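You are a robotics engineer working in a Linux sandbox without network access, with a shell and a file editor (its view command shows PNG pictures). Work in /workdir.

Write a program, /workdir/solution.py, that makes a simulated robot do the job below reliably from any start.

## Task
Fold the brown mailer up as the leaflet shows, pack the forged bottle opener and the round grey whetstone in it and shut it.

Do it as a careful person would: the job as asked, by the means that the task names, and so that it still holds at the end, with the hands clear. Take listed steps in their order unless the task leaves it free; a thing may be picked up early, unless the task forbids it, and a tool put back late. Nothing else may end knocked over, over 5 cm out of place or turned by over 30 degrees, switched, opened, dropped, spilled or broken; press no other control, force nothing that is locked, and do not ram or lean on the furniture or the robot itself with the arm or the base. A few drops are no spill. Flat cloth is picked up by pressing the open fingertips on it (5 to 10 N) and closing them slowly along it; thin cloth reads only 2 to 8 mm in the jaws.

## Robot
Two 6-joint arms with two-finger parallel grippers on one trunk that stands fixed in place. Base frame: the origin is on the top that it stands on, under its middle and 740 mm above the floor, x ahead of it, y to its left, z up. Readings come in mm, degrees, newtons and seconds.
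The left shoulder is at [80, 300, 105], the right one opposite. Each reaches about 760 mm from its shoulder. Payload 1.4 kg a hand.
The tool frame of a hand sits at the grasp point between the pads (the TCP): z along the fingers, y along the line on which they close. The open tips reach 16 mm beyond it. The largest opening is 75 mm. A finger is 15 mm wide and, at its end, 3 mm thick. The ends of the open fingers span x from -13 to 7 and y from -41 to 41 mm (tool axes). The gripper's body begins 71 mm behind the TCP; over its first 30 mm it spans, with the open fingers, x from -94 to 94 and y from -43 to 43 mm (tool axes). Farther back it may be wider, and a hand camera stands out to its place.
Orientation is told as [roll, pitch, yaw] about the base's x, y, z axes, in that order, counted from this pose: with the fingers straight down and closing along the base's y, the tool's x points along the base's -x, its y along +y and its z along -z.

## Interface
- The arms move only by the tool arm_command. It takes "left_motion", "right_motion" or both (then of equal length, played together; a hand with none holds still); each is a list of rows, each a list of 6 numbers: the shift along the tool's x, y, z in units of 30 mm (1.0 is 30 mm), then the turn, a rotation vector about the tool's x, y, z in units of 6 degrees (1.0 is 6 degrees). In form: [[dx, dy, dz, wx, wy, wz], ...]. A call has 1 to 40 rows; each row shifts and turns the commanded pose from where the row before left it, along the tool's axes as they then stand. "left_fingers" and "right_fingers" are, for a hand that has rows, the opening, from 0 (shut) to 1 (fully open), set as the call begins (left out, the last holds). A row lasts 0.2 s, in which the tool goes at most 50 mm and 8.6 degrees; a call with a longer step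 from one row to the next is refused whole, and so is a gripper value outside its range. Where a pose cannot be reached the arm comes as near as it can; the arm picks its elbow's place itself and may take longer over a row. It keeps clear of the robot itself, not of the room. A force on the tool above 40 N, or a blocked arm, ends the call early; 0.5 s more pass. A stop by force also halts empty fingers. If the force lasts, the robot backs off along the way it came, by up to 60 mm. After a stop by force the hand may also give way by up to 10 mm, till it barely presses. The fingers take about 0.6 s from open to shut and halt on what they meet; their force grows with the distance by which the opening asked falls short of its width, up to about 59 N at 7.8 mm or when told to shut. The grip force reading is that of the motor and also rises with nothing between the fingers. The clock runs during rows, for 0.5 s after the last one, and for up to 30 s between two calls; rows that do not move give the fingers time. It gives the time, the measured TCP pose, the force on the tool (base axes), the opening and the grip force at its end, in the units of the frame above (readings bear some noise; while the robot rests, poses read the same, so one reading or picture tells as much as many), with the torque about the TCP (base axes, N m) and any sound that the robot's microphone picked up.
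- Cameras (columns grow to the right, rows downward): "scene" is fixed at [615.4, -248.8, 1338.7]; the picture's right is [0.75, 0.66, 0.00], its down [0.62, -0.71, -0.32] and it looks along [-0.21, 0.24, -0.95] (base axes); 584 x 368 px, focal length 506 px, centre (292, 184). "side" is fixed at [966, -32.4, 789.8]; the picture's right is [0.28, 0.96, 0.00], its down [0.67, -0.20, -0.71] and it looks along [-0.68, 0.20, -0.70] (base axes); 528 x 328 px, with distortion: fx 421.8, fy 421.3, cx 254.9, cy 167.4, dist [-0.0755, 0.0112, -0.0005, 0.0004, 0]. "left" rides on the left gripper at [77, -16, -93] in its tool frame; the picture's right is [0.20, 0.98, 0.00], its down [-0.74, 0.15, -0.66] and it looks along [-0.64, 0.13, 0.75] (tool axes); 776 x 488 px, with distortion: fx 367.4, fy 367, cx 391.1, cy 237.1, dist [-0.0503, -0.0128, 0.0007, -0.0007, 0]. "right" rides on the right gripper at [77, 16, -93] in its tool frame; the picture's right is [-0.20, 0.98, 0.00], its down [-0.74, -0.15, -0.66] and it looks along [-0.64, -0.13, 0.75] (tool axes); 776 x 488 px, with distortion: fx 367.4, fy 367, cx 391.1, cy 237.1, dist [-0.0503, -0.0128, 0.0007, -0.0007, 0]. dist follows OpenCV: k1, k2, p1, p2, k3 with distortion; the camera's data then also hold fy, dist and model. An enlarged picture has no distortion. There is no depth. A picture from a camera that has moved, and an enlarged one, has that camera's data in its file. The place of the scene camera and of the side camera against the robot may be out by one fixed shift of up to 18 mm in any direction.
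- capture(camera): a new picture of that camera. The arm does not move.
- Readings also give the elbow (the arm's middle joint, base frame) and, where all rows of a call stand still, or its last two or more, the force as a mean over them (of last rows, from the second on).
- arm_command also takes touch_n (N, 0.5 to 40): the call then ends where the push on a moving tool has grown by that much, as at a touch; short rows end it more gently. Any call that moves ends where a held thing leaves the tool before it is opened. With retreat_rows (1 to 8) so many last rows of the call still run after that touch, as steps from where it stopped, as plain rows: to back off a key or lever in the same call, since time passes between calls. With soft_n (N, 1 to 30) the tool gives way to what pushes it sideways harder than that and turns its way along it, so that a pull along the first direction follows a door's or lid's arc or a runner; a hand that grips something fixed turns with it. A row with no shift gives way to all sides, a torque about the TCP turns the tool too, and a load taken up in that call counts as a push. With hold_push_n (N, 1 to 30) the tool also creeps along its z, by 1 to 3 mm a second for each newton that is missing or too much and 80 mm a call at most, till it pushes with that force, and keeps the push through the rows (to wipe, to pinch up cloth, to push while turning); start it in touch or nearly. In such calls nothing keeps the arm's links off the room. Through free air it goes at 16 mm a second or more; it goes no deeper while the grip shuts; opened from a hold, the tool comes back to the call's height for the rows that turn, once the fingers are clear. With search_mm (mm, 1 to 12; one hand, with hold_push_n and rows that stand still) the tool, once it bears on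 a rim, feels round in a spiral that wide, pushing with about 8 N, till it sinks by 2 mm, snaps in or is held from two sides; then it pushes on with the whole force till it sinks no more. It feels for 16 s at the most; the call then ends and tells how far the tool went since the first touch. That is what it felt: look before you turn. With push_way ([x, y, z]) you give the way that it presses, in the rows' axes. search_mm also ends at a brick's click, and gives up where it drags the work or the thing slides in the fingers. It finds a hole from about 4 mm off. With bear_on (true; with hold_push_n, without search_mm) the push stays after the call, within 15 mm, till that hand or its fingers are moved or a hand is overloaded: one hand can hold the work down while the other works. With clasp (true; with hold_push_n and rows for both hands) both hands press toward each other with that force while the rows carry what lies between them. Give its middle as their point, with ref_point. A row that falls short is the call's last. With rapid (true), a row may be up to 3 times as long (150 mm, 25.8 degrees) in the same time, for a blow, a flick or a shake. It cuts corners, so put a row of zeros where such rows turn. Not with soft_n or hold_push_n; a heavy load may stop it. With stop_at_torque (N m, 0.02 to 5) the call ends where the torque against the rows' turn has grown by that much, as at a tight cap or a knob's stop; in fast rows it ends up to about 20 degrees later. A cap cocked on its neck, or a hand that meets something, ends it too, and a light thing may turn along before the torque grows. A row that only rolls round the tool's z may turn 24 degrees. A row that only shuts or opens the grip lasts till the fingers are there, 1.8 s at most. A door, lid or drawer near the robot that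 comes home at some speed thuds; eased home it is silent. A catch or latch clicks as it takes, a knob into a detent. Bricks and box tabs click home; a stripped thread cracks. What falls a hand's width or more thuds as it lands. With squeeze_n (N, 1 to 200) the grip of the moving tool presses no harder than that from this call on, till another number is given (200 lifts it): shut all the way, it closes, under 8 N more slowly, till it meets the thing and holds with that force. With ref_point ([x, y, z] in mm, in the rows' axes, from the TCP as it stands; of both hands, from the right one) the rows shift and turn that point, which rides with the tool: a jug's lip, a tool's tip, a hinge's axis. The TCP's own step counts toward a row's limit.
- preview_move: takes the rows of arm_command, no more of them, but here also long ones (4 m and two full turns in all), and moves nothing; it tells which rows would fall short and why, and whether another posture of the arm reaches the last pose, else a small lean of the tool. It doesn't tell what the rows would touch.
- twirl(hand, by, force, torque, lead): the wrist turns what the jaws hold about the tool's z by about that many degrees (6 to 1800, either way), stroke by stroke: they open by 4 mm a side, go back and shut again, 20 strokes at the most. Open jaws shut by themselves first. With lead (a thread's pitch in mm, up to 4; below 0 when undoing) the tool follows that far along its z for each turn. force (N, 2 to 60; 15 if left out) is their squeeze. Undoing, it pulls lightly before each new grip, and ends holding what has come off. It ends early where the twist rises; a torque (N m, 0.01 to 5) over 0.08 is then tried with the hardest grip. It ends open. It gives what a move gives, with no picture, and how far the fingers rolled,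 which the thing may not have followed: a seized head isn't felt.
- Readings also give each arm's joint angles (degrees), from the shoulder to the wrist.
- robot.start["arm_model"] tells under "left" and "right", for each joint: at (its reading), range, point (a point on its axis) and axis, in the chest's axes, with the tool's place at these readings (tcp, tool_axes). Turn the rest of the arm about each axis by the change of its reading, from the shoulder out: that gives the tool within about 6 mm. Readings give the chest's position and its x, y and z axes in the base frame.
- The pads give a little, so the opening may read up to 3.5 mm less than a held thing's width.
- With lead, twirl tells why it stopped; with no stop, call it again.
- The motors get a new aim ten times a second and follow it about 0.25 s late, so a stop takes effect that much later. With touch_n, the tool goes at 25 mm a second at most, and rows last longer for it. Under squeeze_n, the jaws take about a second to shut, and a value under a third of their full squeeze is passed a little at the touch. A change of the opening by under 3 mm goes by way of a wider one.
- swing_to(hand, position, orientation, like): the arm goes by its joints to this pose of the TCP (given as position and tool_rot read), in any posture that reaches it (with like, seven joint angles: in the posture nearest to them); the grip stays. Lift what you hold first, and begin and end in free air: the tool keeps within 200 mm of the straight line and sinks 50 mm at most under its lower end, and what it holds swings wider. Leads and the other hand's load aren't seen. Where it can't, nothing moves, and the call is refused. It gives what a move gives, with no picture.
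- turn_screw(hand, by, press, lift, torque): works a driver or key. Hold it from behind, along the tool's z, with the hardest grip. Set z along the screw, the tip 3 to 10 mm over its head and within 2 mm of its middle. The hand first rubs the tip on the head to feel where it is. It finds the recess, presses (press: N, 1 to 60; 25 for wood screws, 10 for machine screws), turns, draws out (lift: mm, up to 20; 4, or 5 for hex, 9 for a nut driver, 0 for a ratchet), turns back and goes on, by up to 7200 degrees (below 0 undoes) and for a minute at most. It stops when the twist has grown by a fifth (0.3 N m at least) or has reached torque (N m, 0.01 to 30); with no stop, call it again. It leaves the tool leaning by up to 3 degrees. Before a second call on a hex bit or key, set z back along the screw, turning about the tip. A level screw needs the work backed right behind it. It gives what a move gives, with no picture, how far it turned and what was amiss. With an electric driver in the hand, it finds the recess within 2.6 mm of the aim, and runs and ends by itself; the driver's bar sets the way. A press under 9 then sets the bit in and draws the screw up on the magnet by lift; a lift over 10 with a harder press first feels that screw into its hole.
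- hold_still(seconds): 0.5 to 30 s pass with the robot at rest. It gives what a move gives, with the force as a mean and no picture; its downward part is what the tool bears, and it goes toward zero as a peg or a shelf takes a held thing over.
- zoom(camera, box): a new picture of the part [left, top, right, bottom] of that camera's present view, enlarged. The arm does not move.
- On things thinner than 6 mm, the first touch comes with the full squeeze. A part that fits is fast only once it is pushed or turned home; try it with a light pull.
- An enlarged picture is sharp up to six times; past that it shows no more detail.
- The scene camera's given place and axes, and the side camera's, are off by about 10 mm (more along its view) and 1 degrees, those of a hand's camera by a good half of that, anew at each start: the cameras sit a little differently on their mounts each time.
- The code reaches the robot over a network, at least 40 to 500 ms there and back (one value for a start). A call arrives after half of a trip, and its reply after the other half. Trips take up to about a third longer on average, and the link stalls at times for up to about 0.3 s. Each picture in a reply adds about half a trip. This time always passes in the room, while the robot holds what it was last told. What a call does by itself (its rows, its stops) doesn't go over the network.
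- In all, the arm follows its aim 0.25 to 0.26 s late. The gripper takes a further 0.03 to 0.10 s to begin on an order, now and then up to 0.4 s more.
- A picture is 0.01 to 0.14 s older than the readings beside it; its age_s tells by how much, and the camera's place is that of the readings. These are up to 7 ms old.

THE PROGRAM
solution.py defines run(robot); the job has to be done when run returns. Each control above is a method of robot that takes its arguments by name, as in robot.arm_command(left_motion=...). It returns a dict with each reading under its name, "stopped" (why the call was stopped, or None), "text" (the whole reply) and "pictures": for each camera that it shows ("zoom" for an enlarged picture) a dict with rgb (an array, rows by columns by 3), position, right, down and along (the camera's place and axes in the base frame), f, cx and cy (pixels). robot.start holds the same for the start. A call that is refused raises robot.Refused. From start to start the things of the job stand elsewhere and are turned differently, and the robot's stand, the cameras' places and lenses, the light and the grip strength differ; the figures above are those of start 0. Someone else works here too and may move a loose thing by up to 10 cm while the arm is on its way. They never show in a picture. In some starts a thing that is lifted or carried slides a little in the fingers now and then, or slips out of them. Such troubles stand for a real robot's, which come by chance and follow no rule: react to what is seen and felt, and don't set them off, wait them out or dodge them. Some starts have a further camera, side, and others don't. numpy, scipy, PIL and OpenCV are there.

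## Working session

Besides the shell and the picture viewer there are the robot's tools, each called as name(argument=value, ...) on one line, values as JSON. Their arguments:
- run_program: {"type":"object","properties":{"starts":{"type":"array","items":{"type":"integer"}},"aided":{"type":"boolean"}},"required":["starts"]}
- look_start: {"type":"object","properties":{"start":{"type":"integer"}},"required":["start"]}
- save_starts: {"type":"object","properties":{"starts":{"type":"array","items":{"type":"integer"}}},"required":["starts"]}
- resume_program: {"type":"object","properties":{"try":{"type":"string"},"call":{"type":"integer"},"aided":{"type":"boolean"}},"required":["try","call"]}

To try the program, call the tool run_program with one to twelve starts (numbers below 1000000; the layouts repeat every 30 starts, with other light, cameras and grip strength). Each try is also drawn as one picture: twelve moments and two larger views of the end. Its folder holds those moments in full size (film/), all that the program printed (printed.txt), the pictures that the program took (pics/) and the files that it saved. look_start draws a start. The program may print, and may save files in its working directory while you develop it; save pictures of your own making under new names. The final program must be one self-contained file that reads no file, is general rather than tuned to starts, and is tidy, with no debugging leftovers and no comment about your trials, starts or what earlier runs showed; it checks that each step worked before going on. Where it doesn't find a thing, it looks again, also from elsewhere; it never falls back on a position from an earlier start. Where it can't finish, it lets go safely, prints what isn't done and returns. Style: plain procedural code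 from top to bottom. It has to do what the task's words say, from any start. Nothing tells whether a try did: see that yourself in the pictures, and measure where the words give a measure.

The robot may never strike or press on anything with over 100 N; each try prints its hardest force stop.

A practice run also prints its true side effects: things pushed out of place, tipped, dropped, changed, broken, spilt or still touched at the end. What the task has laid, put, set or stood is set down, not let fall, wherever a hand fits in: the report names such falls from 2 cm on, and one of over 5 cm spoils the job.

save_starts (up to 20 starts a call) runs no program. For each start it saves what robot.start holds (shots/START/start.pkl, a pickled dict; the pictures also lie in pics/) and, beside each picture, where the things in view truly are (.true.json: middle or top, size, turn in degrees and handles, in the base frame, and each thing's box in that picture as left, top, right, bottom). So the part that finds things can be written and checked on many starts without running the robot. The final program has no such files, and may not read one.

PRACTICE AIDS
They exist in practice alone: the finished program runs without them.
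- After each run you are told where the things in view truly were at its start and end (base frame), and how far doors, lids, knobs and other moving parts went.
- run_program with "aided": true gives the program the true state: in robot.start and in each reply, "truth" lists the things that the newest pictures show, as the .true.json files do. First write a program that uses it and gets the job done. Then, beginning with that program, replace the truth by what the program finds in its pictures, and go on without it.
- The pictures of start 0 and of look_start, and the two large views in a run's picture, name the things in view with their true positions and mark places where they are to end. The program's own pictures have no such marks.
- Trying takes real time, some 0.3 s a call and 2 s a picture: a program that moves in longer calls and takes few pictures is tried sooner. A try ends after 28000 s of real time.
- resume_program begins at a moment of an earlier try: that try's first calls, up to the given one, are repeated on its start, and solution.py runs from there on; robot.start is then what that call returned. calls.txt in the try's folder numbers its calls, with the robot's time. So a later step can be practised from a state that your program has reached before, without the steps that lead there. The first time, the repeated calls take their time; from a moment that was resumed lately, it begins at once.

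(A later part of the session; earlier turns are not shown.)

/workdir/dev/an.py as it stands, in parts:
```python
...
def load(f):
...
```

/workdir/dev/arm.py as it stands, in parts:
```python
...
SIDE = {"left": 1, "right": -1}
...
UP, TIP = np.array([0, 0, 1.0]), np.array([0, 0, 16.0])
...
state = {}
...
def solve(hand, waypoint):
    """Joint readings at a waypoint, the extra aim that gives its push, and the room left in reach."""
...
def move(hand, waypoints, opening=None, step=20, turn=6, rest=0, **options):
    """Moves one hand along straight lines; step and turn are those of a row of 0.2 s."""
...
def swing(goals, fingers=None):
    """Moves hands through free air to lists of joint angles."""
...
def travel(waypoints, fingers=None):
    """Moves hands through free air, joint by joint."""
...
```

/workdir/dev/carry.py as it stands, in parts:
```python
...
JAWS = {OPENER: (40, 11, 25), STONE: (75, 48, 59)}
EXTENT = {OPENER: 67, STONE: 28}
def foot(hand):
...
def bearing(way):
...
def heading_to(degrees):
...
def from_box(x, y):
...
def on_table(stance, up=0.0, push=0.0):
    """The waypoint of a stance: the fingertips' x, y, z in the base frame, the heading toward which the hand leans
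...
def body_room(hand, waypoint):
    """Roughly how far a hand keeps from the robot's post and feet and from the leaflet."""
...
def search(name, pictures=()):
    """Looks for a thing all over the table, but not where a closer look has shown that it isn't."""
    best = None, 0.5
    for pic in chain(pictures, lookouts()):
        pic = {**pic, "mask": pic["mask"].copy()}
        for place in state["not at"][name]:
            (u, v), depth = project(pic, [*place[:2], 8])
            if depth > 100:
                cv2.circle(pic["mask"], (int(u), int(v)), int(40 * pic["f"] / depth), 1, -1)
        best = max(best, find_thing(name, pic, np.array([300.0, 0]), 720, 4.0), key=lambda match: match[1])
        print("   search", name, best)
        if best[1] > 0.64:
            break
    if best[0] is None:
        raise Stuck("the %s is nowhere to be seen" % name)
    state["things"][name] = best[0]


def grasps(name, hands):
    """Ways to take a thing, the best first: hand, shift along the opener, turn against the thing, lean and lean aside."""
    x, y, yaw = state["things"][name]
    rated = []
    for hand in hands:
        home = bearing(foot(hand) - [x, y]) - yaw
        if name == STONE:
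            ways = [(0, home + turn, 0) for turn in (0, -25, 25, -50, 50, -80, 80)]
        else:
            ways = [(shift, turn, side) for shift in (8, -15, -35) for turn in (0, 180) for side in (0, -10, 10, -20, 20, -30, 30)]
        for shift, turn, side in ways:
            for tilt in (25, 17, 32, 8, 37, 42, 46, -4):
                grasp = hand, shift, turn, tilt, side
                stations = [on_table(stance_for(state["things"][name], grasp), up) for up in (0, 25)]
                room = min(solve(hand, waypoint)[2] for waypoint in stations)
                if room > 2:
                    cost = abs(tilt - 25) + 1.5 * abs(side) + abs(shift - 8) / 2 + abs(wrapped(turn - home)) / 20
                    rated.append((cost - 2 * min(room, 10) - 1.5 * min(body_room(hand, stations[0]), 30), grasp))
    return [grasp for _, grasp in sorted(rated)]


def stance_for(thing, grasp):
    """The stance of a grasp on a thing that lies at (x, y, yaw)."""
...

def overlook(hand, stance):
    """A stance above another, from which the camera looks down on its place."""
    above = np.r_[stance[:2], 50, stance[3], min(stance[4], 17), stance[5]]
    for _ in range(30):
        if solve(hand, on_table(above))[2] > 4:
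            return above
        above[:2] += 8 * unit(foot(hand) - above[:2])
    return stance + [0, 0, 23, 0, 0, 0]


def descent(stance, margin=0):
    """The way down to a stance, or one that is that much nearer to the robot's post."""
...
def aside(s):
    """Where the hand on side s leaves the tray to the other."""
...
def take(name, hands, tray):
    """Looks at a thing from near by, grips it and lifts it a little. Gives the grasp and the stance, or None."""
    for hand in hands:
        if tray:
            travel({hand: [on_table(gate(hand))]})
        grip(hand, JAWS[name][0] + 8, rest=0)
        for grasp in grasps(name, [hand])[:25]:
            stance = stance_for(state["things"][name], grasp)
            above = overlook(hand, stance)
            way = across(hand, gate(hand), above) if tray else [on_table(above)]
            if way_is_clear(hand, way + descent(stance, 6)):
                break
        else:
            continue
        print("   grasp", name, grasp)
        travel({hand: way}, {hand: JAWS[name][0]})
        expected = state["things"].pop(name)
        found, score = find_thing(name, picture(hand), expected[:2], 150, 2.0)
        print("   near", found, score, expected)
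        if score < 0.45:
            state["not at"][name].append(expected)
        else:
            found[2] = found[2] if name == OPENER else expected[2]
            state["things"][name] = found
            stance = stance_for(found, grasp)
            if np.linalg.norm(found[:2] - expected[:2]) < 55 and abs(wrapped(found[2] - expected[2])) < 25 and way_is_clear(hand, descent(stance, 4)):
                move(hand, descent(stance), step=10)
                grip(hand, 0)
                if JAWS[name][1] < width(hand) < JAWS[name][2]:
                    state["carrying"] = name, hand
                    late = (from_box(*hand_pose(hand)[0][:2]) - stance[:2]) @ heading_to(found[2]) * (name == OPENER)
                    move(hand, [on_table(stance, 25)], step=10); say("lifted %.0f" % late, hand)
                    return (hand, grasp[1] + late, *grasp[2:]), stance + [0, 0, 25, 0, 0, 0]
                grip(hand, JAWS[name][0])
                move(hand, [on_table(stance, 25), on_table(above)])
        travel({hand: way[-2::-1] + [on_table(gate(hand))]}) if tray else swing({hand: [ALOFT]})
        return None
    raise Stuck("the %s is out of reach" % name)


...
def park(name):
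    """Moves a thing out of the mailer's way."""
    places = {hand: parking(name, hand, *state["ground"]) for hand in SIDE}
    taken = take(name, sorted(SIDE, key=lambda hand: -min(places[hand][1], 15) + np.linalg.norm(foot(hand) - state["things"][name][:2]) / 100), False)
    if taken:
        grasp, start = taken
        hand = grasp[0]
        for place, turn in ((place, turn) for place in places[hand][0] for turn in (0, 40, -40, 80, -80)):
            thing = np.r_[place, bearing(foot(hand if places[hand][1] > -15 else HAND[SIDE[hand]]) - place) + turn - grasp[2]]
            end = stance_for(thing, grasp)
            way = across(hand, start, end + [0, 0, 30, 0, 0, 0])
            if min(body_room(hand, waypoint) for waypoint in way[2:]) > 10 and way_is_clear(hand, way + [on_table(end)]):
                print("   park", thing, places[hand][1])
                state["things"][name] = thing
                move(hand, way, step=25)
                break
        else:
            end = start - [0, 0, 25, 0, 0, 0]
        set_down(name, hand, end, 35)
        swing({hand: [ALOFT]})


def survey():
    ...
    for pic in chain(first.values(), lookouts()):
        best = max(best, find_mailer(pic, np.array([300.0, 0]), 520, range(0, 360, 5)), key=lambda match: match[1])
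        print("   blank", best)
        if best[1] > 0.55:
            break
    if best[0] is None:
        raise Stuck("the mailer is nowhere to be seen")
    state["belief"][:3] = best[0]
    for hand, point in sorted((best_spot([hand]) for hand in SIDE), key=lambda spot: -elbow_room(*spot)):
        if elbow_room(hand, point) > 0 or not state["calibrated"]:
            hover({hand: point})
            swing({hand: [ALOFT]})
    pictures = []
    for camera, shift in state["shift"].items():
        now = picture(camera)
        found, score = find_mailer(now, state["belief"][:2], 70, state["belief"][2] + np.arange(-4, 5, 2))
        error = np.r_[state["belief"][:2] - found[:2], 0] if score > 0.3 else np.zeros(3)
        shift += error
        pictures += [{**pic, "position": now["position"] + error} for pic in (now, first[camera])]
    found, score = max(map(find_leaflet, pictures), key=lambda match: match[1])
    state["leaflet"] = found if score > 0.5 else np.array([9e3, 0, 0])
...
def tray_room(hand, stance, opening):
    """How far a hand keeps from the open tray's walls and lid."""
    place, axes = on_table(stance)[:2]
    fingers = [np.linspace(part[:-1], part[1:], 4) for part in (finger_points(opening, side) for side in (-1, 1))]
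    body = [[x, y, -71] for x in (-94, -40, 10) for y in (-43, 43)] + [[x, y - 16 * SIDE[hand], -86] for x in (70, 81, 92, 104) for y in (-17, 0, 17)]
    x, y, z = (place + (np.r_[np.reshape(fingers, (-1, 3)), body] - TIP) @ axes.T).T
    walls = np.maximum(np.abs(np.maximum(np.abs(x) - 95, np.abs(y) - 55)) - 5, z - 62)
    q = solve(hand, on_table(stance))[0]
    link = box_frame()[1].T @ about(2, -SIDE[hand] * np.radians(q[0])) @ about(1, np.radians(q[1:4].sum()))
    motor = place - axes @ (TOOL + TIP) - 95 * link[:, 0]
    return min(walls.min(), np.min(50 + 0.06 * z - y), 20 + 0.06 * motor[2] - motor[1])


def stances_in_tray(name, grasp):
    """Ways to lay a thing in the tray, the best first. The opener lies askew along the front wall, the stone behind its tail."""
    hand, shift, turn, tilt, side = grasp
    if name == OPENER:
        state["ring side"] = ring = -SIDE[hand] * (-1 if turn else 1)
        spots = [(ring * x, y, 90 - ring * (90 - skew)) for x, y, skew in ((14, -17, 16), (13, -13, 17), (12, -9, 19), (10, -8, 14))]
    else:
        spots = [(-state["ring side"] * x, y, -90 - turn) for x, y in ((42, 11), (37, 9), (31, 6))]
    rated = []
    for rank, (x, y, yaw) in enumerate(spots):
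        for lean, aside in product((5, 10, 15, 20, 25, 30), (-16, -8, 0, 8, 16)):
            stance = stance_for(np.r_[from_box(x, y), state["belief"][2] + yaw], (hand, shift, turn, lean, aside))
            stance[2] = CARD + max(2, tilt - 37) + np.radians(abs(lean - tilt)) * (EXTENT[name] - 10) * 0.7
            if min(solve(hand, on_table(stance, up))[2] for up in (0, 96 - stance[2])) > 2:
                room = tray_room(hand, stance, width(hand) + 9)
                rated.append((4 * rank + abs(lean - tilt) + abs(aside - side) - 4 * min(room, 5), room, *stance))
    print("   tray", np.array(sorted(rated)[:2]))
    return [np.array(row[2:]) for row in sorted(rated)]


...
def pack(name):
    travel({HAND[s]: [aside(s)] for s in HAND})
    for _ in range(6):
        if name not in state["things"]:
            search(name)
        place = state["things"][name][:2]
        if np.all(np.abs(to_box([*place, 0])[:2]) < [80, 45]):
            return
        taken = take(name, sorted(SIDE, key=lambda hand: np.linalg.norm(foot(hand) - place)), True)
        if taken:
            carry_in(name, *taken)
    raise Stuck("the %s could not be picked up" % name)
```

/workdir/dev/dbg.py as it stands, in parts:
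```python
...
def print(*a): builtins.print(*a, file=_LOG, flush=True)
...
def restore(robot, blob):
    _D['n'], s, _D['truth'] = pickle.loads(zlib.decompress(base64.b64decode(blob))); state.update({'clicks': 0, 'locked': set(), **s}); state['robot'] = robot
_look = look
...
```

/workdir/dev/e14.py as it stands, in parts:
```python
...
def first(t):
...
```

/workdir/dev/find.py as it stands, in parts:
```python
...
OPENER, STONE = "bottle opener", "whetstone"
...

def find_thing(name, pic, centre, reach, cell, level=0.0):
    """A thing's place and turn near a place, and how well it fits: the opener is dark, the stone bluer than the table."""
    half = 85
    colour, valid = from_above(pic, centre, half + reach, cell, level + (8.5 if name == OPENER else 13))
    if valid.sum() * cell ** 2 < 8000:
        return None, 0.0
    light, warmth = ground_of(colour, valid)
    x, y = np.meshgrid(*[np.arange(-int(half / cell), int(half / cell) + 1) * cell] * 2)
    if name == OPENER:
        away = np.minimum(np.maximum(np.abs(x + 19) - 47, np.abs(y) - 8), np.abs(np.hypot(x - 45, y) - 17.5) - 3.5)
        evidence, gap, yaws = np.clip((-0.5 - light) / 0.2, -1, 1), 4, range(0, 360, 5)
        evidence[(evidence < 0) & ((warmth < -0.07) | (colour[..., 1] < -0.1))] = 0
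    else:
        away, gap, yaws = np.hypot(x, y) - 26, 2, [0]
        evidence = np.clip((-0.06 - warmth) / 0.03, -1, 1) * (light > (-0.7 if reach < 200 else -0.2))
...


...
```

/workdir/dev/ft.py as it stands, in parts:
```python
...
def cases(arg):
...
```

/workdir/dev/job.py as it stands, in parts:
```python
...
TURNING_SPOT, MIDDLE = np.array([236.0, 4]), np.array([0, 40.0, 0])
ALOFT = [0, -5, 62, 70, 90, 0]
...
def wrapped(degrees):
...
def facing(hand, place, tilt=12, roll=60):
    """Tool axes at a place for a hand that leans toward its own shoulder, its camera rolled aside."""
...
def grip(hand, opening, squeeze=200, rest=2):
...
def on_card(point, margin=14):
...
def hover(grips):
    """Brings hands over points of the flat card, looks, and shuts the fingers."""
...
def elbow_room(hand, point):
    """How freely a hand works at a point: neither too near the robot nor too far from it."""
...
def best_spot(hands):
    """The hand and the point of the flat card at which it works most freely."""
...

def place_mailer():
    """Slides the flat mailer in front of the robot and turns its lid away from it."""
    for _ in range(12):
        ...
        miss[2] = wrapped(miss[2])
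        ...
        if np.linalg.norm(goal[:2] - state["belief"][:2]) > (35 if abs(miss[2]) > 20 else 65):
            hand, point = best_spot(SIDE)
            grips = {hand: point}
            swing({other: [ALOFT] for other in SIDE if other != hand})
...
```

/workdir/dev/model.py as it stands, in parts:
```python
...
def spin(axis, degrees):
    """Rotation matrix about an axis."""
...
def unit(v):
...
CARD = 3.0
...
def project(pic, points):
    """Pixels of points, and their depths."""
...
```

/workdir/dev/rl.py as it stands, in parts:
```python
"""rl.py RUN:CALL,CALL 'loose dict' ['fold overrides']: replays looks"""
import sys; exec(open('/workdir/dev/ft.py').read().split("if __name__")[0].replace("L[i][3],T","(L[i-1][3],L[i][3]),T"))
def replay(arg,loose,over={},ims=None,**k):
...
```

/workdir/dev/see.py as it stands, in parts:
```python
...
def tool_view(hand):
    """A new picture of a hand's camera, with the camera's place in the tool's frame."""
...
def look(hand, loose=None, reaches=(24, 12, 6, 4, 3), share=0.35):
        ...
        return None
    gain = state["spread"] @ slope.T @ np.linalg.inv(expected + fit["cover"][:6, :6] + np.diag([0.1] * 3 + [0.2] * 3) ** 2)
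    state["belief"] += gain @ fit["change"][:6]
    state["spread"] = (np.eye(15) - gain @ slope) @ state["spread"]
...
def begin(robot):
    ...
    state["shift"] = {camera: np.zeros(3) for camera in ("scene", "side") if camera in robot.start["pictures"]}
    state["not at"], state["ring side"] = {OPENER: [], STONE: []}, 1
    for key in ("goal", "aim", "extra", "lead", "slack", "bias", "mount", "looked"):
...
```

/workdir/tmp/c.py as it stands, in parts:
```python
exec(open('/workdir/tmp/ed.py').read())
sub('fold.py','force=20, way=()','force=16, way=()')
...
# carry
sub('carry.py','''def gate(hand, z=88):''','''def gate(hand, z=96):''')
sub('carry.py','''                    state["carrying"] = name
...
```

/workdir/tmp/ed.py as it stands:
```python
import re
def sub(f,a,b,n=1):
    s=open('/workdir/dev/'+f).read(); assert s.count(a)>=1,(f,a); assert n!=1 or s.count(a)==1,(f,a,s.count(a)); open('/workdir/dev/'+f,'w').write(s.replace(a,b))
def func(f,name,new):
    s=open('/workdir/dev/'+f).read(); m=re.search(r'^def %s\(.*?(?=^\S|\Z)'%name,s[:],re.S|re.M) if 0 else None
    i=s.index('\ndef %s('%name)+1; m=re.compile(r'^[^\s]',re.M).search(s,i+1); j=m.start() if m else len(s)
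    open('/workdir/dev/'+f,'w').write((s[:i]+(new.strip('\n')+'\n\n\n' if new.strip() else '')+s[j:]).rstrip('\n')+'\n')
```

```bash
cd /workdir; head -5 runs/065_start81/log.txt | cut -c1-220; for d in runs/065_*; do python3 - $d <<'E'
import pickle,sys,re,numpy as np
np.set_printoptions(precision=1,suppress=True,linewidth=200)
d=sys.argv[1]; L=pickle.load(open(d+'/log.pkl','rb')); t=open(d+'/log.txt').read()
for mk in('s1','s4'):
    n=int(re.search(r'MARK %s (\d+)'%mk,t).group(1)); S=[l for l in L if l[0]==n][0][3]
    print(d[-2:],mk,n,sorted(S['calibrated']),S['belief'][3:9],S['belief'][9:15])
E
done; ls runs/065_start81/fit_0[01]*
```

```text
   blank (array([ 195., -160.,  100.]), np.float32(0.6446284))
   look right 7 good 266 0.65 chg [ 2.5  2.2  2.5  8.5 25.6 12.6] box [ 206.3 -172.3   99. ] dq [ 0.4 -1.7 -2.   6.7  1.1 -1.3] 
   look left 12 good 637 0.81 chg [-1.1 -1.6 -1.5 -9.2  5.1 -9.4] box [ 205.4 -161.4   97.9] dq [ 0.9  1.4 -0.8  0.7  0.9 -2. ] 
   leaflet [-120.   50.   80.] 0.8044314961774008 {'scene': array([10., -5.,  0.]), 'side': array([-10., -25.,   0.])}
   search bottle opener (array([-276., -408.,  210.]), np.float32(0.5201526))
62 s1 16 ['left', 'right'] [ 0.6  0.2  0.1  2.1  1.4 -0.7] [ 0.3  0.7 -0.2  2.1  3.   2. ]
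62 s4 103 ['left', 'right'] [ 0.4 -0.2  0.7  2.1  1.3 -2.9] [1.4 0.5 0.1 1.5 3.1 5.3]
69 s1 16 ['left', 'right'] [ 0.1 -0.2  0.5  1.6  2.3 -2.4] [-0.1  0.4  0.3  1.4 -2.2 -1.9]
69 s4 75 ['left', 'right'] [ 0.8 -0.3  1.   1.2  3.1 -1.2] [-0.3  0.1  0.9  0.8 -2.9 -3.1]
75 s1 16 ['left', 'right'] [-1.5 -0.1  0.3 -0.9  1.1  2.7] [-0.2  0.2  0.6 -2.1 -1.6  2.3]
75 s4 84 ['left', 'right'] [-1.  -1.4  1.7 -0.8  1.8  3. ] [-0.1 -0.5  0.8 -2.4 -1.9  3.1]
77 s1 16 ['left', 'right'] [ 1.  -0.7  0.8 -3.1  0.9  1.6] [-1.3  1.1 -0.4  0.8  0.6 -0.7]
77 s4 73 ['left', 'right'] [ 0.8 -0.9  0.8 -3.2  0.8  2.5] [-1.   0.5 -0.   0.3 -0.5 -1.8]
79 s1 16 ['left', 'right'] [-0.9  0.3 -0.1 -0.1  0.6  1.7] [ 0.3 -0.2  0.1 -2.2 -0.1  0.3]
79 s4 48 ['left', 'right'] [-1.1  0.   0.4 -0.3  0.5  0.7] [ 0.5 -0.5  0.3 -2.5 -0.1  1.2]
80 s1 16 ['left', 'right'] [-0.6  0.3  0.1  0.5  0.6  1.7] [-0.5  0.3  0.3  1.1  1.7  3.6]
80 s4 75 ['left', 'right'] [-0.4 -0.6  0.9  0.3  0.3  1.1] [-0.3  0.2  0.4  0.6  1.6  4.7]
81 s1 16 ['left'] [ 0.9  1.4 -0.8  0.7  0.9 -2. ] [ 2.3 -1.2 -2.5  6.4  1.6  1.5]
81 s4 248 ['left', 'right'] [ 0.7 -1.   1.1  0.2  1.1  1. ] [ 0.5 -1.   1.2  0.4 -0.9  2. ]
82 s1 16 ['left', 'right'] [-0.2  0.6 -0.7  0.3  0.7  0.3] [ 1.7 -0.1  0.  -2.6  2.6 -2. ]
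82 s4 93 ['left', 'right'] [-0.8 -0.6  0.8 -0.2  0.8 -0.2] [ 3.1 -0.5  0.4 -3.5  2.3 -0.7]
83 s1 16 ['left', 'right'] [-0.6  0.2 -0.3 -0.2  1.6 -0.7] [ 0.3  0.2  0.5 -1.7 -0.5  0.6]
83 s4 75 ['left', 'right'] [-0.2 -0.3  0.5 -0.4  2.4 -0.2] [ 0.3 -0.1  0.5 -1.9 -1.1  0.6]
86 s1 16 ['left', 'right'] [ 0.3 -0.1  0.6 -0.   1.4  0.3] [-0.9  0.5  0.3  1.8 -0.   1. ]
86 s4 70 ['left', 'right'] [ 0.5 -0.5  0.8  0.1  1.1  1.1] [-0.7  0.   0.8  1.2 -0.6  0.5]
87 s1 16 ['left', 'right'] [-0.7  1.1 -0.1  1.1  2.2 -0.6] [ 1.   0.3  0.6 -1.5  1.   2.5]
87 s4 84 ['left', 'right'] [-1.1 -0.5  1.6  0.6  2.2  1.3] [ 1.2  0.3 -0.3 -1.6 -0.2  0.6]
88 s1 16 ['right'] [ 1.7  0.7 -1.   3.2  3.2 -1.5] [ 0.4  1.3 -0.4  0.9  0.8  1. ]
88 s4 72 ['left', 'right'] [ 0.1 -0.8  1.1  0.2  1.4  0.4] [ 0.4  0.8 -0.   0.3  0.5  0.8]
runs/065_start81/fit_007.jpg
runs/065_start81/fit_012.jpg
```

View /workdir/runs/065_start81/pics/007_right.png

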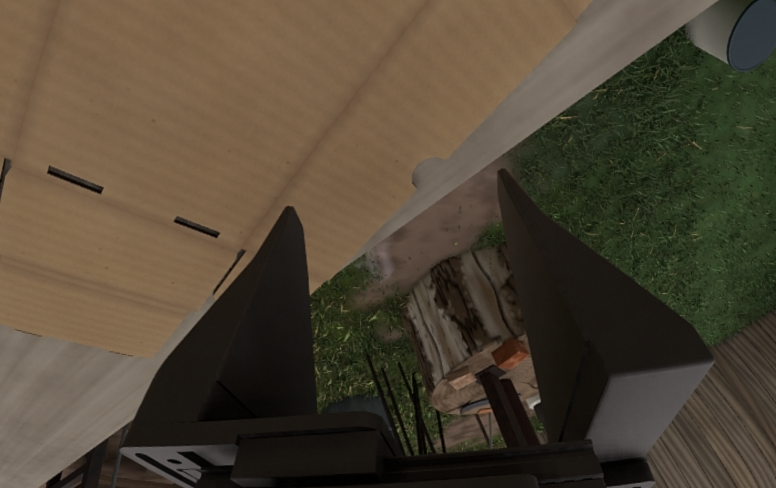

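```bash
cd /workdir; python3 -c "
import cv2,numpy as np
a=[cv2.imread('runs/065_start81/fit_007.jpg'),cv2.imread('runs/065_start81/pics/024_right.png')]
cv2.imwrite('tmp/s.png',cv2.resize(np.hstack(a),None,fx=.85,fy=.85))"; head -4 runs/065_start88/log.txt | cut -c1-200
```

```text
   blank (array([230., -45., 110.]), np.float32(0.71062994))
   look left 7 good 408 0.76 chg [ -2.6  -3.7  -4.  -28.2   0.6  -3.9] box [219.   -4.4 111.8] dq [ 0.6  0.3 -0.4  3.1  3.1 -2.3] 
   look right 12 good 310 0.66 chg [ 1.3  1.5 -0.5  2.8 -3.9 -6.5] box [214.5 -10.  111.6] dq [ 0.4  1.3 -0.4  0.9  0.8  1. ] 
   leaflet [-80.  60.  84.] 0.7130324885674885 {'scene': array([-15.,  35.,   0.]), 'side': array([-15.,  10.,   0.])}
```

View /workdir/tmp/s.png

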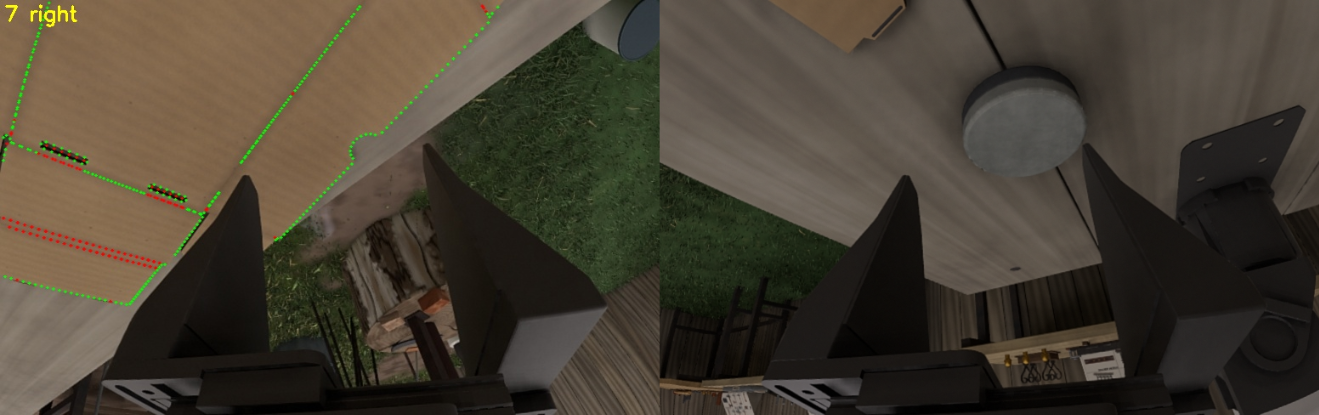

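```bash
cd /workdir; grep -E "search|grasp |near |park|lifted|Trouble|DONE (find|set|pack)" runs/065_start62/log.txt | head -70 | sed 's/np.float[0-9]*//g; s/array//g; s/  */ /g; s/bottle //' | cut -c1-120; grep "^     " runs/065_start62/log.txt | grep opener | sed -n '1p;3p;11p' | cut -c1-80
```

```text
 search opener (([ 112., -104., 115.]), (0.8708632))
 search whetstone (([584., 340., 0.]), (0.8277825))
DONE find the things #16 t20 | box [375 115 79] 2.0 0 
 grasp opener ('left', -35, 0, 17, 0)
 near [ 120. -154. 295.] 0.52745634 [ 112. -104. 115.]
 grasp opener ('left', -15, 180, 17, 0)
 near [ 108. -128. 120.] 0.5904189 [ 120. -154. 295.]
 grasp opener ('left', -15, 0, 17, 0)
 near [ 108. -126. 120.] 0.59655005 [ 108. -128. 120.]
lifted 2 #34 t53 L [-287 210 21] w17 off [ 5 1 -6] | box [375 115 79] 2.0 0 
 park [ 490. 420. -164.4] 20.13838787997952
DONE set the opener aside #40 t67 | box [375 115 79] 2.0 0 
DONE set the whetstone aside #40 t67 | box [375 115 79] 2.0 0 
DONE set the tray straight #305 t587 | box [268 15 -89] 2.0 0 inner+=100 top+=79 outer+=90 be+=89 fe+=89 ~back=86 ~front
 grasp opener ('left', 8, 0, 25, 0)
 near [516.3 424.5 10. ] 0.5607621 [ 506.3 424.5 -164.4]
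 grasp opener ('left', 8, 180, 25, 0)
 near [482.3 420.5 185. ] 0.38869292 [516.3 424.5 10. ]
 search opener (([204., -20., 265.]), (0.5349016))
 search opener (([204., -20., 265.]), (0.5349016))
 search opener (([204., -20., 265.]), (0.5349016))
 search opener (([204., -20., 265.]), (0.5349016))
 search opener (([204., -20., 265.]), (0.5349016))
 search opener (([268., 112., 0.]), (0.5772319))
 search opener (([268., 112., 0.]), (0.5772319))
 search opener (([268., 112., 0.]), (0.5772319))
 search opener (([268., 112., 0.]), (0.5772319))
 search opener (([268., 112., 0.]), (0.5772319))
 search opener (([268., 112., 0.]), (0.5772319))
 search opener (([268., 112., 0.]), (0.5772319))
 grasp opener ('left', 8, 180, 25, 0)
 near [326. -12. 280.] 0.40304446 [268. 112. 0.]
 search opener (([468., 412., 195.]), (0.5382489))
 search opener (([468., 412., 195.]), (0.5382489))
 search opener (([468., 412., 195.]), (0.5382489))
 search opener (([468., 412., 195.]), (0.5382489))
 search opener (([468., 412., 195.]), (0.5382489))
 search opener (([468., 412., 195.]), (0.5382489))
 search opener (([468., 412., 195.]), (0.5382489))
 search opener (([468., 412., 195.]), (0.5382489))
 search opener (([312., -88., 180.]), (0.54091525))
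 search opener (([140., 488., 145.]), (0.5535814))
 search opener (([464., 424., 210.]), (0.5592489))
 search opener (([464., 424., 210.]), (0.5592489))
 grasp opener ('left', 8, 0, 25, -10)
 near [478. 414. 190.] 0.63755614 [464. 424. 210.]
lifted -1 #403 t804 L [-402 216 24] w16 off [-1 -6 -3] | box [288 -5 -85] 2.0 0 inner+=100 top+=79 outer+=90 ~be+=89 ~fe
DONE pack the opener #414 t824 | box [287 -4 -84] 2.0 0 inner+=100 top+=79 outer+=90 ~be+=89 fe+=89 back=86 front=87 ~in
 grasp whetstone ('left', 0, (-175.63474226497206), 25, 0)
 near [594. 338. 0.] 0.8674218 [584. 340. 0.]
lifted 0 #424 t842 L [-331 350 29] w53 off [-4 -3 2] | box [287 -4 -84] 2.0 0 inner+=100 top+=79 outer+=90 ~be+=89 ~fe+=
DONE pack the whetstone #435 t865 | box [287 -4 -84] 2.0 0 inner+=100 top+=79 outer+=90 be+=89 fe+=89 back=86 front=87 ~
     opener [ 114 -110  117] z9 t0 tstone [602 342 -89] z9 t0 {'bottle opener': 
     opener [ 481  416 -167] z9 t0 tstone [602 342 -89] z9 t0 {'whetstone': arra
     opener [ 481  416 -167] z9 t0 tstone [602 342 -89] z9 t0 {'whetstone': arra
```

```bash
cd /workdir; cat dev/ft.py | head -30; python3 - <<'E'
import pickle,glob,cv2,numpy as np,re
d='/workdir/runs/065_start62'
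L=pickle.load(open(d+'/log.pkl','rb'))
caps=[l[0] for l in L if l[1]=='capture']
print(caps[:14], [c for c in caps if 300<c<410])
P=sorted(glob.glob(d+'/pics/*.png')); P=[p for p in P if '/000_' not in p]
print(len(caps),len(P))
m=dict(zip(caps,P)); print([(c,m[c][-14:]) for c in caps if c<35 or 300<c<330])
E
```

```text
"""ft.py RUN[:CALL,CALL] ...: refits the hand pictures of runs from true box and folds, with perturbed priors"""
import sys,json,pickle,glob,os,time
old=os.environ.get('OLD')
exec(''.join(open(f'/workdir/dev/{p}.py').read() for p in (['model_old','fit_old'] if old else ['model','fit'])+['arm','see']))
np.set_printoptions(precision=1,suppress=True,linewidth=200)
TN = {'front wall': 'front', 'back wall': 'back', 'lid': 'lid', 'tuck flap': 'tuck'}
for _s, _t in (('right', '+'), ('left', '-')):
    for _a, _b in (('outer wall', 'outer'), ('wall top', 'top'), ('inner wall', 'inner'), ('front ear', 'front ear'), ('back ear', 'back ear'), ('lid wing', 'wing')): TN[_s + ' ' + _a] = _b + _t
def cases(arg):
    r,_,cs=arg.partition(':')
    for d in sorted(glob.glob(f'/workdir/runs/{int(r):03d}_*' if r.isdigit() else '/workdir/runs/'+r)):
        L=pickle.load(open(d+'/log.pkl','rb')); C=[i for i,l in enumerate(L) if l[1]=='capture']; P=sorted(glob.glob(d+'/pics/*.png'))[-len(C):]
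        for i,f in zip(C,P):
            h=f.split('_')[-1][:-4]
            if h not in SIDE or (cs and str(L[i][0]) not in cs.split(',')): continue
            T={}
            for l in L[::-1][:len(L)-i-1]+L[:i+1]:
                for t in l[2].get('truth') or []: T[t['name'].replace('brown mailer ','')]=t
            p=json.load(open(f[:-4]+'.json')); p['rgb']=cv2.imread(f)[:,:,::-1].copy()
            yield os.path.basename(d)[:3]+':%d'%L[i][0],h,p,L[i][3],T
def draw(r,name):
    im=r['camera']['rgb'][:,:,::-1].copy()
    for u,g in zip(*r['marks']): cv2.circle(im,(int(round(u[0]*16)),int(round(u[1]*16))),16,(0,255,0) if g else (0,0,255),-1,cv2.LINE_AA,4)
    cv2.putText(im,name,(5,24),0,.8,(0,255,255),2); return im
if __name__=='__main__':
    ims=[]; rng=np.random.default_rng(0); K=float(os.environ.get('K',1)); RE=eval(os.environ.get('RE','(24,12,6,4,3)'))
    for arg in sys.argv[1:]:
        for name,h,p,S,T in cases(arg):
            state.clear(); state.update(S); call=lambda *a,**k:{'pictures':{h:p}}
            b=T['brown mailer']; bel=state['belief'][:3].copy(); state['belief'][:3]=[*b['centre'][:2],b['yaw']]
[1, 2, 6, 7, 11, 12, 15, 16, 20, 25, 30, 43, 48, 49] [311, 317, 319, 320, 323, 324, 327, 328, 331, 332, 335, 336, 339, 340, 343, 344, 347, 348, 351, 352, 358, 360, 361, 364, 365, 368, 369, 372, 373, 376, 377, 380, 381, 384, 385, 388, 389, 392, 393, 399, 405]
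133 133
[(1, '/001_scene.png'), (2, 's/002_side.png'), (6, 's/007_left.png'), (7, 's/008_left.png'), (11, '/013_right.png'), (12, '/014_right.png'), (15, '/017_scene.png'), (16, 's/018_side.png'), (20, 's/023_left.png'), (25, 's/029_left.png'), (30, 's/036_left.png'), (311, 's/353_left.png'), (317, 's/360_left.png'), (319, '/362_scene.png'), (320, 's/363_side.png'), (323, 's/366_left.png'), (324, '/367_scene.png'), (327, 's/370_left.png'), (328, '/371_scene.png')]
```

```bash
cd /workdir; python3 -c "
import cv2,numpy as np
a=[cv2.imread('runs/065_start62/pics/%s_left.png'%n) for n in('023','036','353','360')]
cv2.imwrite('tmp/s.png',cv2.resize(np.vstack([np.hstack(a[:2]),np.hstack(a[2:])]),None,fx=.85,fy=.85))"
```

```text
(no output)
```

View /workdir/tmp/s.png

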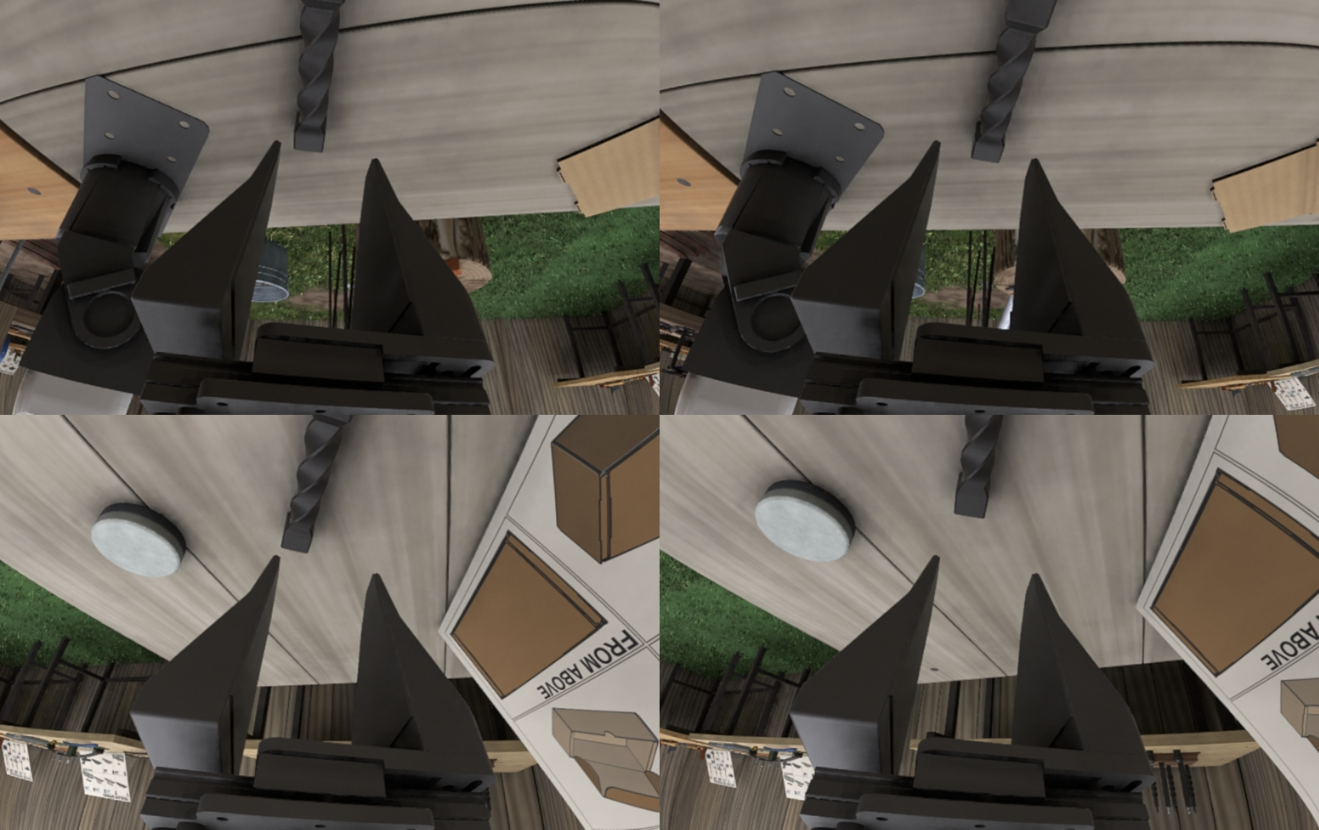

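```bash
cd /workdir; cat > tmp/q6.py <<'E'
exec(open('/workdir/dev/ft.py').read().split("if __name__")[0]); import re
ims=[]
for s in (62,75,77,80,82,86,87,88,83):
    d='065_start%d'%s; t=open('runs/'+d+'/log.txt').read(); n=int(re.findall(r'gate #(\d+)',t)[-1])+1
    for name,h,p,S,T in cases('%s:%d'%(d,n)):
        state.clear(); state.update(S); call=lambda *a,**k:{'pictures':{h:p}}
        pic=tool_view(h); im=p['rgb'][:,:,::-1].copy()
        R=spin([0,1,0],-25)
        for dx,c in((0,(0,255,0)),(8,(0,0,255))):
            # disc top in tool frame for a grasp at tilt 25
            up=np.array([-np.sin(np.radians(25)),0,-np.cos(np.radians(25))]); hd=np.array([np.cos(np.radians(25)),0,-np.sin(np.radians(25))])
            P=[TIP+up*15+hd*(4+dx+27.5*np.cos(a))+np.array([0,27.5*np.sin(a),0]) for a in np.linspace(0,6.28,40)]
            for u in project(pic,P)[0]: cv2.circle(im,tuple(int(v) for v in u),1,c,-1)
        cv2.putText(im,str(s),(240,90),0,.8,(0,255,255),2); ims.append(im[60:330,220:560])
cv2.imwrite('tmp/s.png',np.vstack([np.hstack(ims[i:i+3]) for i in(0,3,6)]))
E
python3 tmp/q6.py
```

```text
(no output)
```

View /workdir/tmp/s.png

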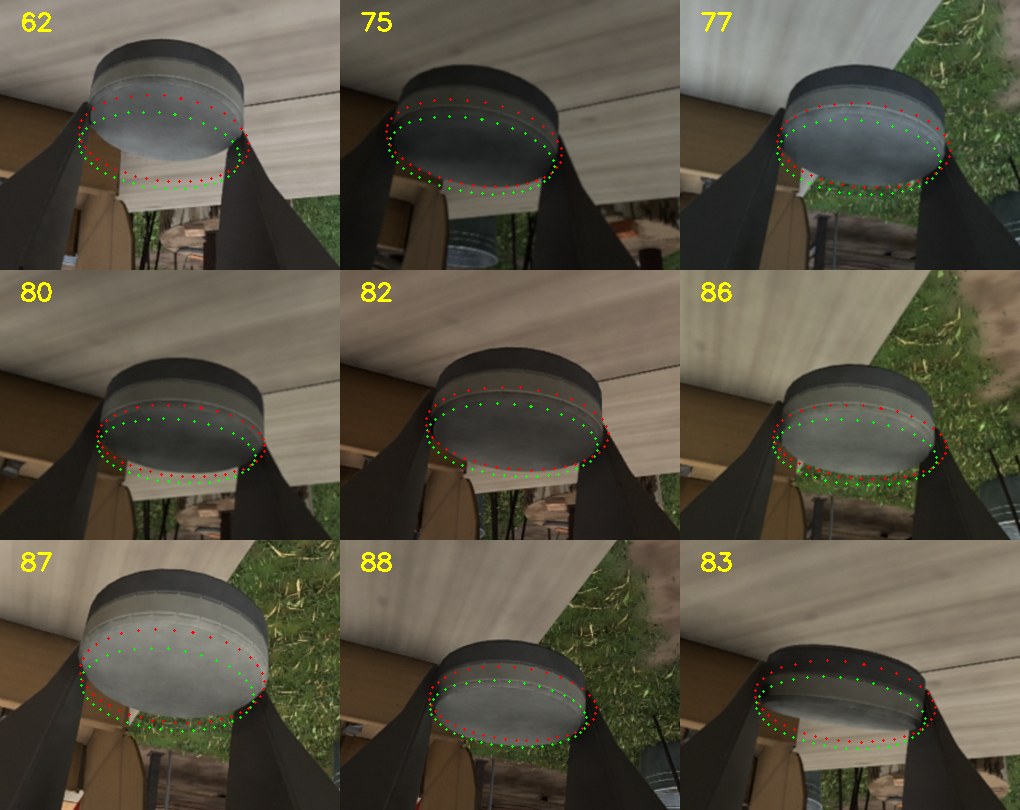

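```bash
cd /workdir; mkdir -p bak/065; cp dev/{model,fit,arm,see,find,job,fold,carry,pack,main}.py bak/065/; cat > tmp/e1.py <<'E'
exec(open('/workdir/tmp/ed.py').read())
# things in the tray
sub('carry.py','((14, -17, 16), (13, -13, 17), (12, -9, 19), (10, -8, 14))','((8, -14, 11), (8, -11, 13), (8, -7, 16), (8, -6, 11))')
sub('carry.py','((42, 11), (37, 9), (31, 6))','((42, 16), (38, 12), (31, 8))')
sub('carry.py','np.min(50 + 0.06 * z - y)','np.min(53 + 0.06 * z - y)')
sub('find.py','level + (8.5 if name == OPENER else 13)','8.5 if name == OPENER else 17')
sub('find.py','def find_thing(name, pic, centre, reach, cell, level=0.0):','def find_thing(name, pic, centre, reach, cell):')
# overlook
func('carry.py','overlook','''
def overlook(name, hand, stance, share):
    """A stance above another, drawn back by that share of what brings the whole thing into the camera's view."""
    heading = heading_to(stance[3])
    back = share * (EXTENT[name] - 26 + (state["things"][name][:2] - stance[:2]) @ heading)
    above = np.r_[stance[:2] + back * heading, 50, stance[3], min(stance[4], 17), stance[5]]
    for _ in range(30):
        if solve(hand, on_table(above))[2] > 4:
            return above
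        above[:2] += 8 * unit(foot(hand) - above[:2])
    return stance + [0, 0, 23, 0, 0, 0]
''')
sub('carry.py','''        for grasp in grasps(name, [hand])[:25]:
            stance = stance_for(state["things"][name], grasp)
            above = overlook(hand, stance)
''','''        for grasp, share in product(grasps(name, hand)[:25], (1, 0.5, 0)):
            stance = stance_for(state["things"][name], grasp)
            above = overlook(name, hand, stance, share)
''')
sub('carry.py','''        travel({hand: way}, {hand: JAWS[name][0]})
''','''        travel({hand: way})
''')
sub('carry.py','print("   grasp", name, grasp)','print("   grasp", name, grasp, share)')
sub('carry.py','''            found[2] = found[2] if name == OPENER else expected[2]
''','''            if name == STONE:
                found[2] = expected[2]
            elif score < 0.65 and abs(wrapped(found[2] - expected[2])) > 160:
                found[2] += 180
''')
sub('carry.py','''                move(hand, descent(stance), step=10)
''','''                move(hand, descent(stance), JAWS[name][0], step=10)
''')
sub('carry.py','''                grip(hand, JAWS[name][0])
                move(hand, [on_table(stance, 25), on_table(above)])
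''','''                state["misses"][hand] += 1
                grip(hand, JAWS[name][0])
                move(hand, [on_table(stance, 25), on_table(above)])
''')
func('carry.py','grasps','''
def grasps(name, hand):
    """Ways to take a thing, the best first: hand, shift along the opener, turn against the thing, lean and lean aside."""
    x, y, yaw = state["things"][name]
    home, rated = bearing(foot(hand) - [x, y]) - yaw, []
    if name == STONE:
        ways = [(0, home + turn, 0) for turn in (0, -25, 25, -50, 50, -80, 80)]
    else:
        ways = product((8, -15, -35), (0, 180), (0, -10, 10, -20, 20, -30, 30))
    for (shift, turn, side), tilt in product(ways, (25, 17, 32, 8, 37, 42, 46, -4)):
        grasp = hand, shift, turn, tilt, side
        stations = [on_table(stance_for(state["things"][name], grasp), up) for up in (0, 25)]
        room = min(solve(hand, waypoint)[2] for waypoint in stations)
        if room > 2:
            cost = abs(tilt - 25) + 1.5 * abs(side) + abs(shift - 8) / 2 + abs(wrapped(turn - home)) / 20
            rated.append((cost - 2 * min(room, 10) - 1.5 * min(body_room(hand, stations[0]), 30), grasp))
    return [grasp for _, grasp in sorted(rated)]


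def effort(name, hand):
    """How ill a hand is suited to take a thing: far from it, with an unknown camera, or after missing."""
    distance = np.linalg.norm(foot(hand) - state["things"][name][:2])
    return distance / 100 + 40 * (hand not in state["calibrated"]) + 20 * state["misses"][hand]
''')
sub('carry.py','-min(places[hand][1], 15) + np.linalg.norm(foot(hand) - state["things"][name][:2]) / 100), False)','effort(name, hand) - np.clip(places[hand][1], -20, 15)), False)')
sub('carry.py','sorted(SIDE, key=lambda hand: np.linalg.norm(foot(hand) - place)), True)','sorted(SIDE, key=lambda hand: effort(name, hand)), True)')
sub('see.py','state["not at"], state["ring side"] = {OPENER: [], STONE: []}, 1','state["not at"], state["ring side"], state["misses"] = {OPENER: [], STONE: []}, 1, dict.fromkeys(SIDE, 0)')
sub('dbg.py',"'locked': set(), **s","'locked': set(), 'misses': dict.fromkeys(SIDE, 0), **s")
# search: leave the tray out
sub('carry.py','''        best = max(best, find_thing(name, pic, np.array([300.0, 0]), 720, 4.0)''','''        tray, depth = project(pic, [[*from_box(x, y), z] for x, y, z in product((-110, 110), (-65, 65), (0, 110))])
        if state["locked"] and depth.min() > 30:
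            cv2.fillConvexPoly(pic["mask"], cv2.convexHull(np.clip(tray, -3000, 3000).astype(np.int32)), 1)
        best = max(best, find_thing(name, pic, np.array([300.0, 0]), 720, 4.0)''')
sub('carry.py','''    """Looks for a thing all over the table, but not where a closer look has shown that it isn't."""''','''    """Looks for a thing all over the table, but not in the tray nor where a closer look has shown that it isn't."""''')
# calibration
func('job.py','best_spot','''
def good_spots(hand):
    """Points of the flat card at which a hand works freely, the best first. While its camera is unknown,
    its open fingertips should be seen against the card there."""
    def merit(point):
        axes = facing(hand, point)
        eye = point + 45 * UP + axes @ ([77, -16 * SIDE[hand], -93] - TIP)
        sights = [point + 45 * UP + side * 39 * axes[:, 1] - eye for side in (-1, 1)]
        backed = hand in state["calibrated"] or all(on_card(eye - sight * eye[2] / sight[2], 20) for sight in sights)
        return elbow_room(hand, point) - np.linalg.norm(point - MIDDLE) / 4 + 45 * backed

    points = [np.array([x, y, CARD]) for x in (-75, 0, 75) for y in (-85, -20, 40, 90, 160)]
    return sorted(points, key=merit, reverse=True)
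''')
sub('job.py','''            hand, point = best_spot(SIDE)
''','''            hand, point = best_spots()[0]
''')
sub('job.py','''def place_mailer():''','''def best_spots():
    """Each hand with its best point of the flat card, the freer hand first."""
    return sorted(((hand, good_spots(hand)[0]) for hand in SIDE), key=lambda spot: np.linalg.norm(spot[1] - MIDDLE) / 4 - elbow_room(*spot))


def place_mailer():''')
sub('carry.py','''    for hand, point in sorted((best_spot([hand]) for hand in SIDE), key=lambda spot: -elbow_room(*spot)):
        if elbow_room(hand, point) > 0 or not state["calibrated"]:
            hover({hand: point})
            swing({hand: [ALOFT]})
''','''    for hand, _ in best_spots():
        for point in good_spots(hand)[:3]:
            if hand not in state["calibrated"] and elbow_room(hand, point) > (0 if state["calibrated"] else -60):
                hover({hand: point})
                swing({hand: [ALOFT]})
''')
sub('see.py','''    gain = state["spread"] @ slope.T @ np.linalg.inv(expected + fit["cover"][:6, :6] + np.diag([0.1] * 3 + [0.2] * 3) ** 2)
''','''    noise = np.repeat((0.1, 0.2) if hand in state["calibrated"] else (1.5, 12), 3)
    gain = state["spread"] @ slope.T @ np.linalg.inv(expected + fit["cover"][:6, :6] + np.diag(noise ** 2))
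''')
E
python3 tmp/e1.py; grep -n "level" dev/find.py; grep -n "best_spot(" dev/*.py | grep -v "^dev/e[0-9]"
```

```text
36:    """A picture laid out on a level plane round a place: its tints, and where they are valid."""
```

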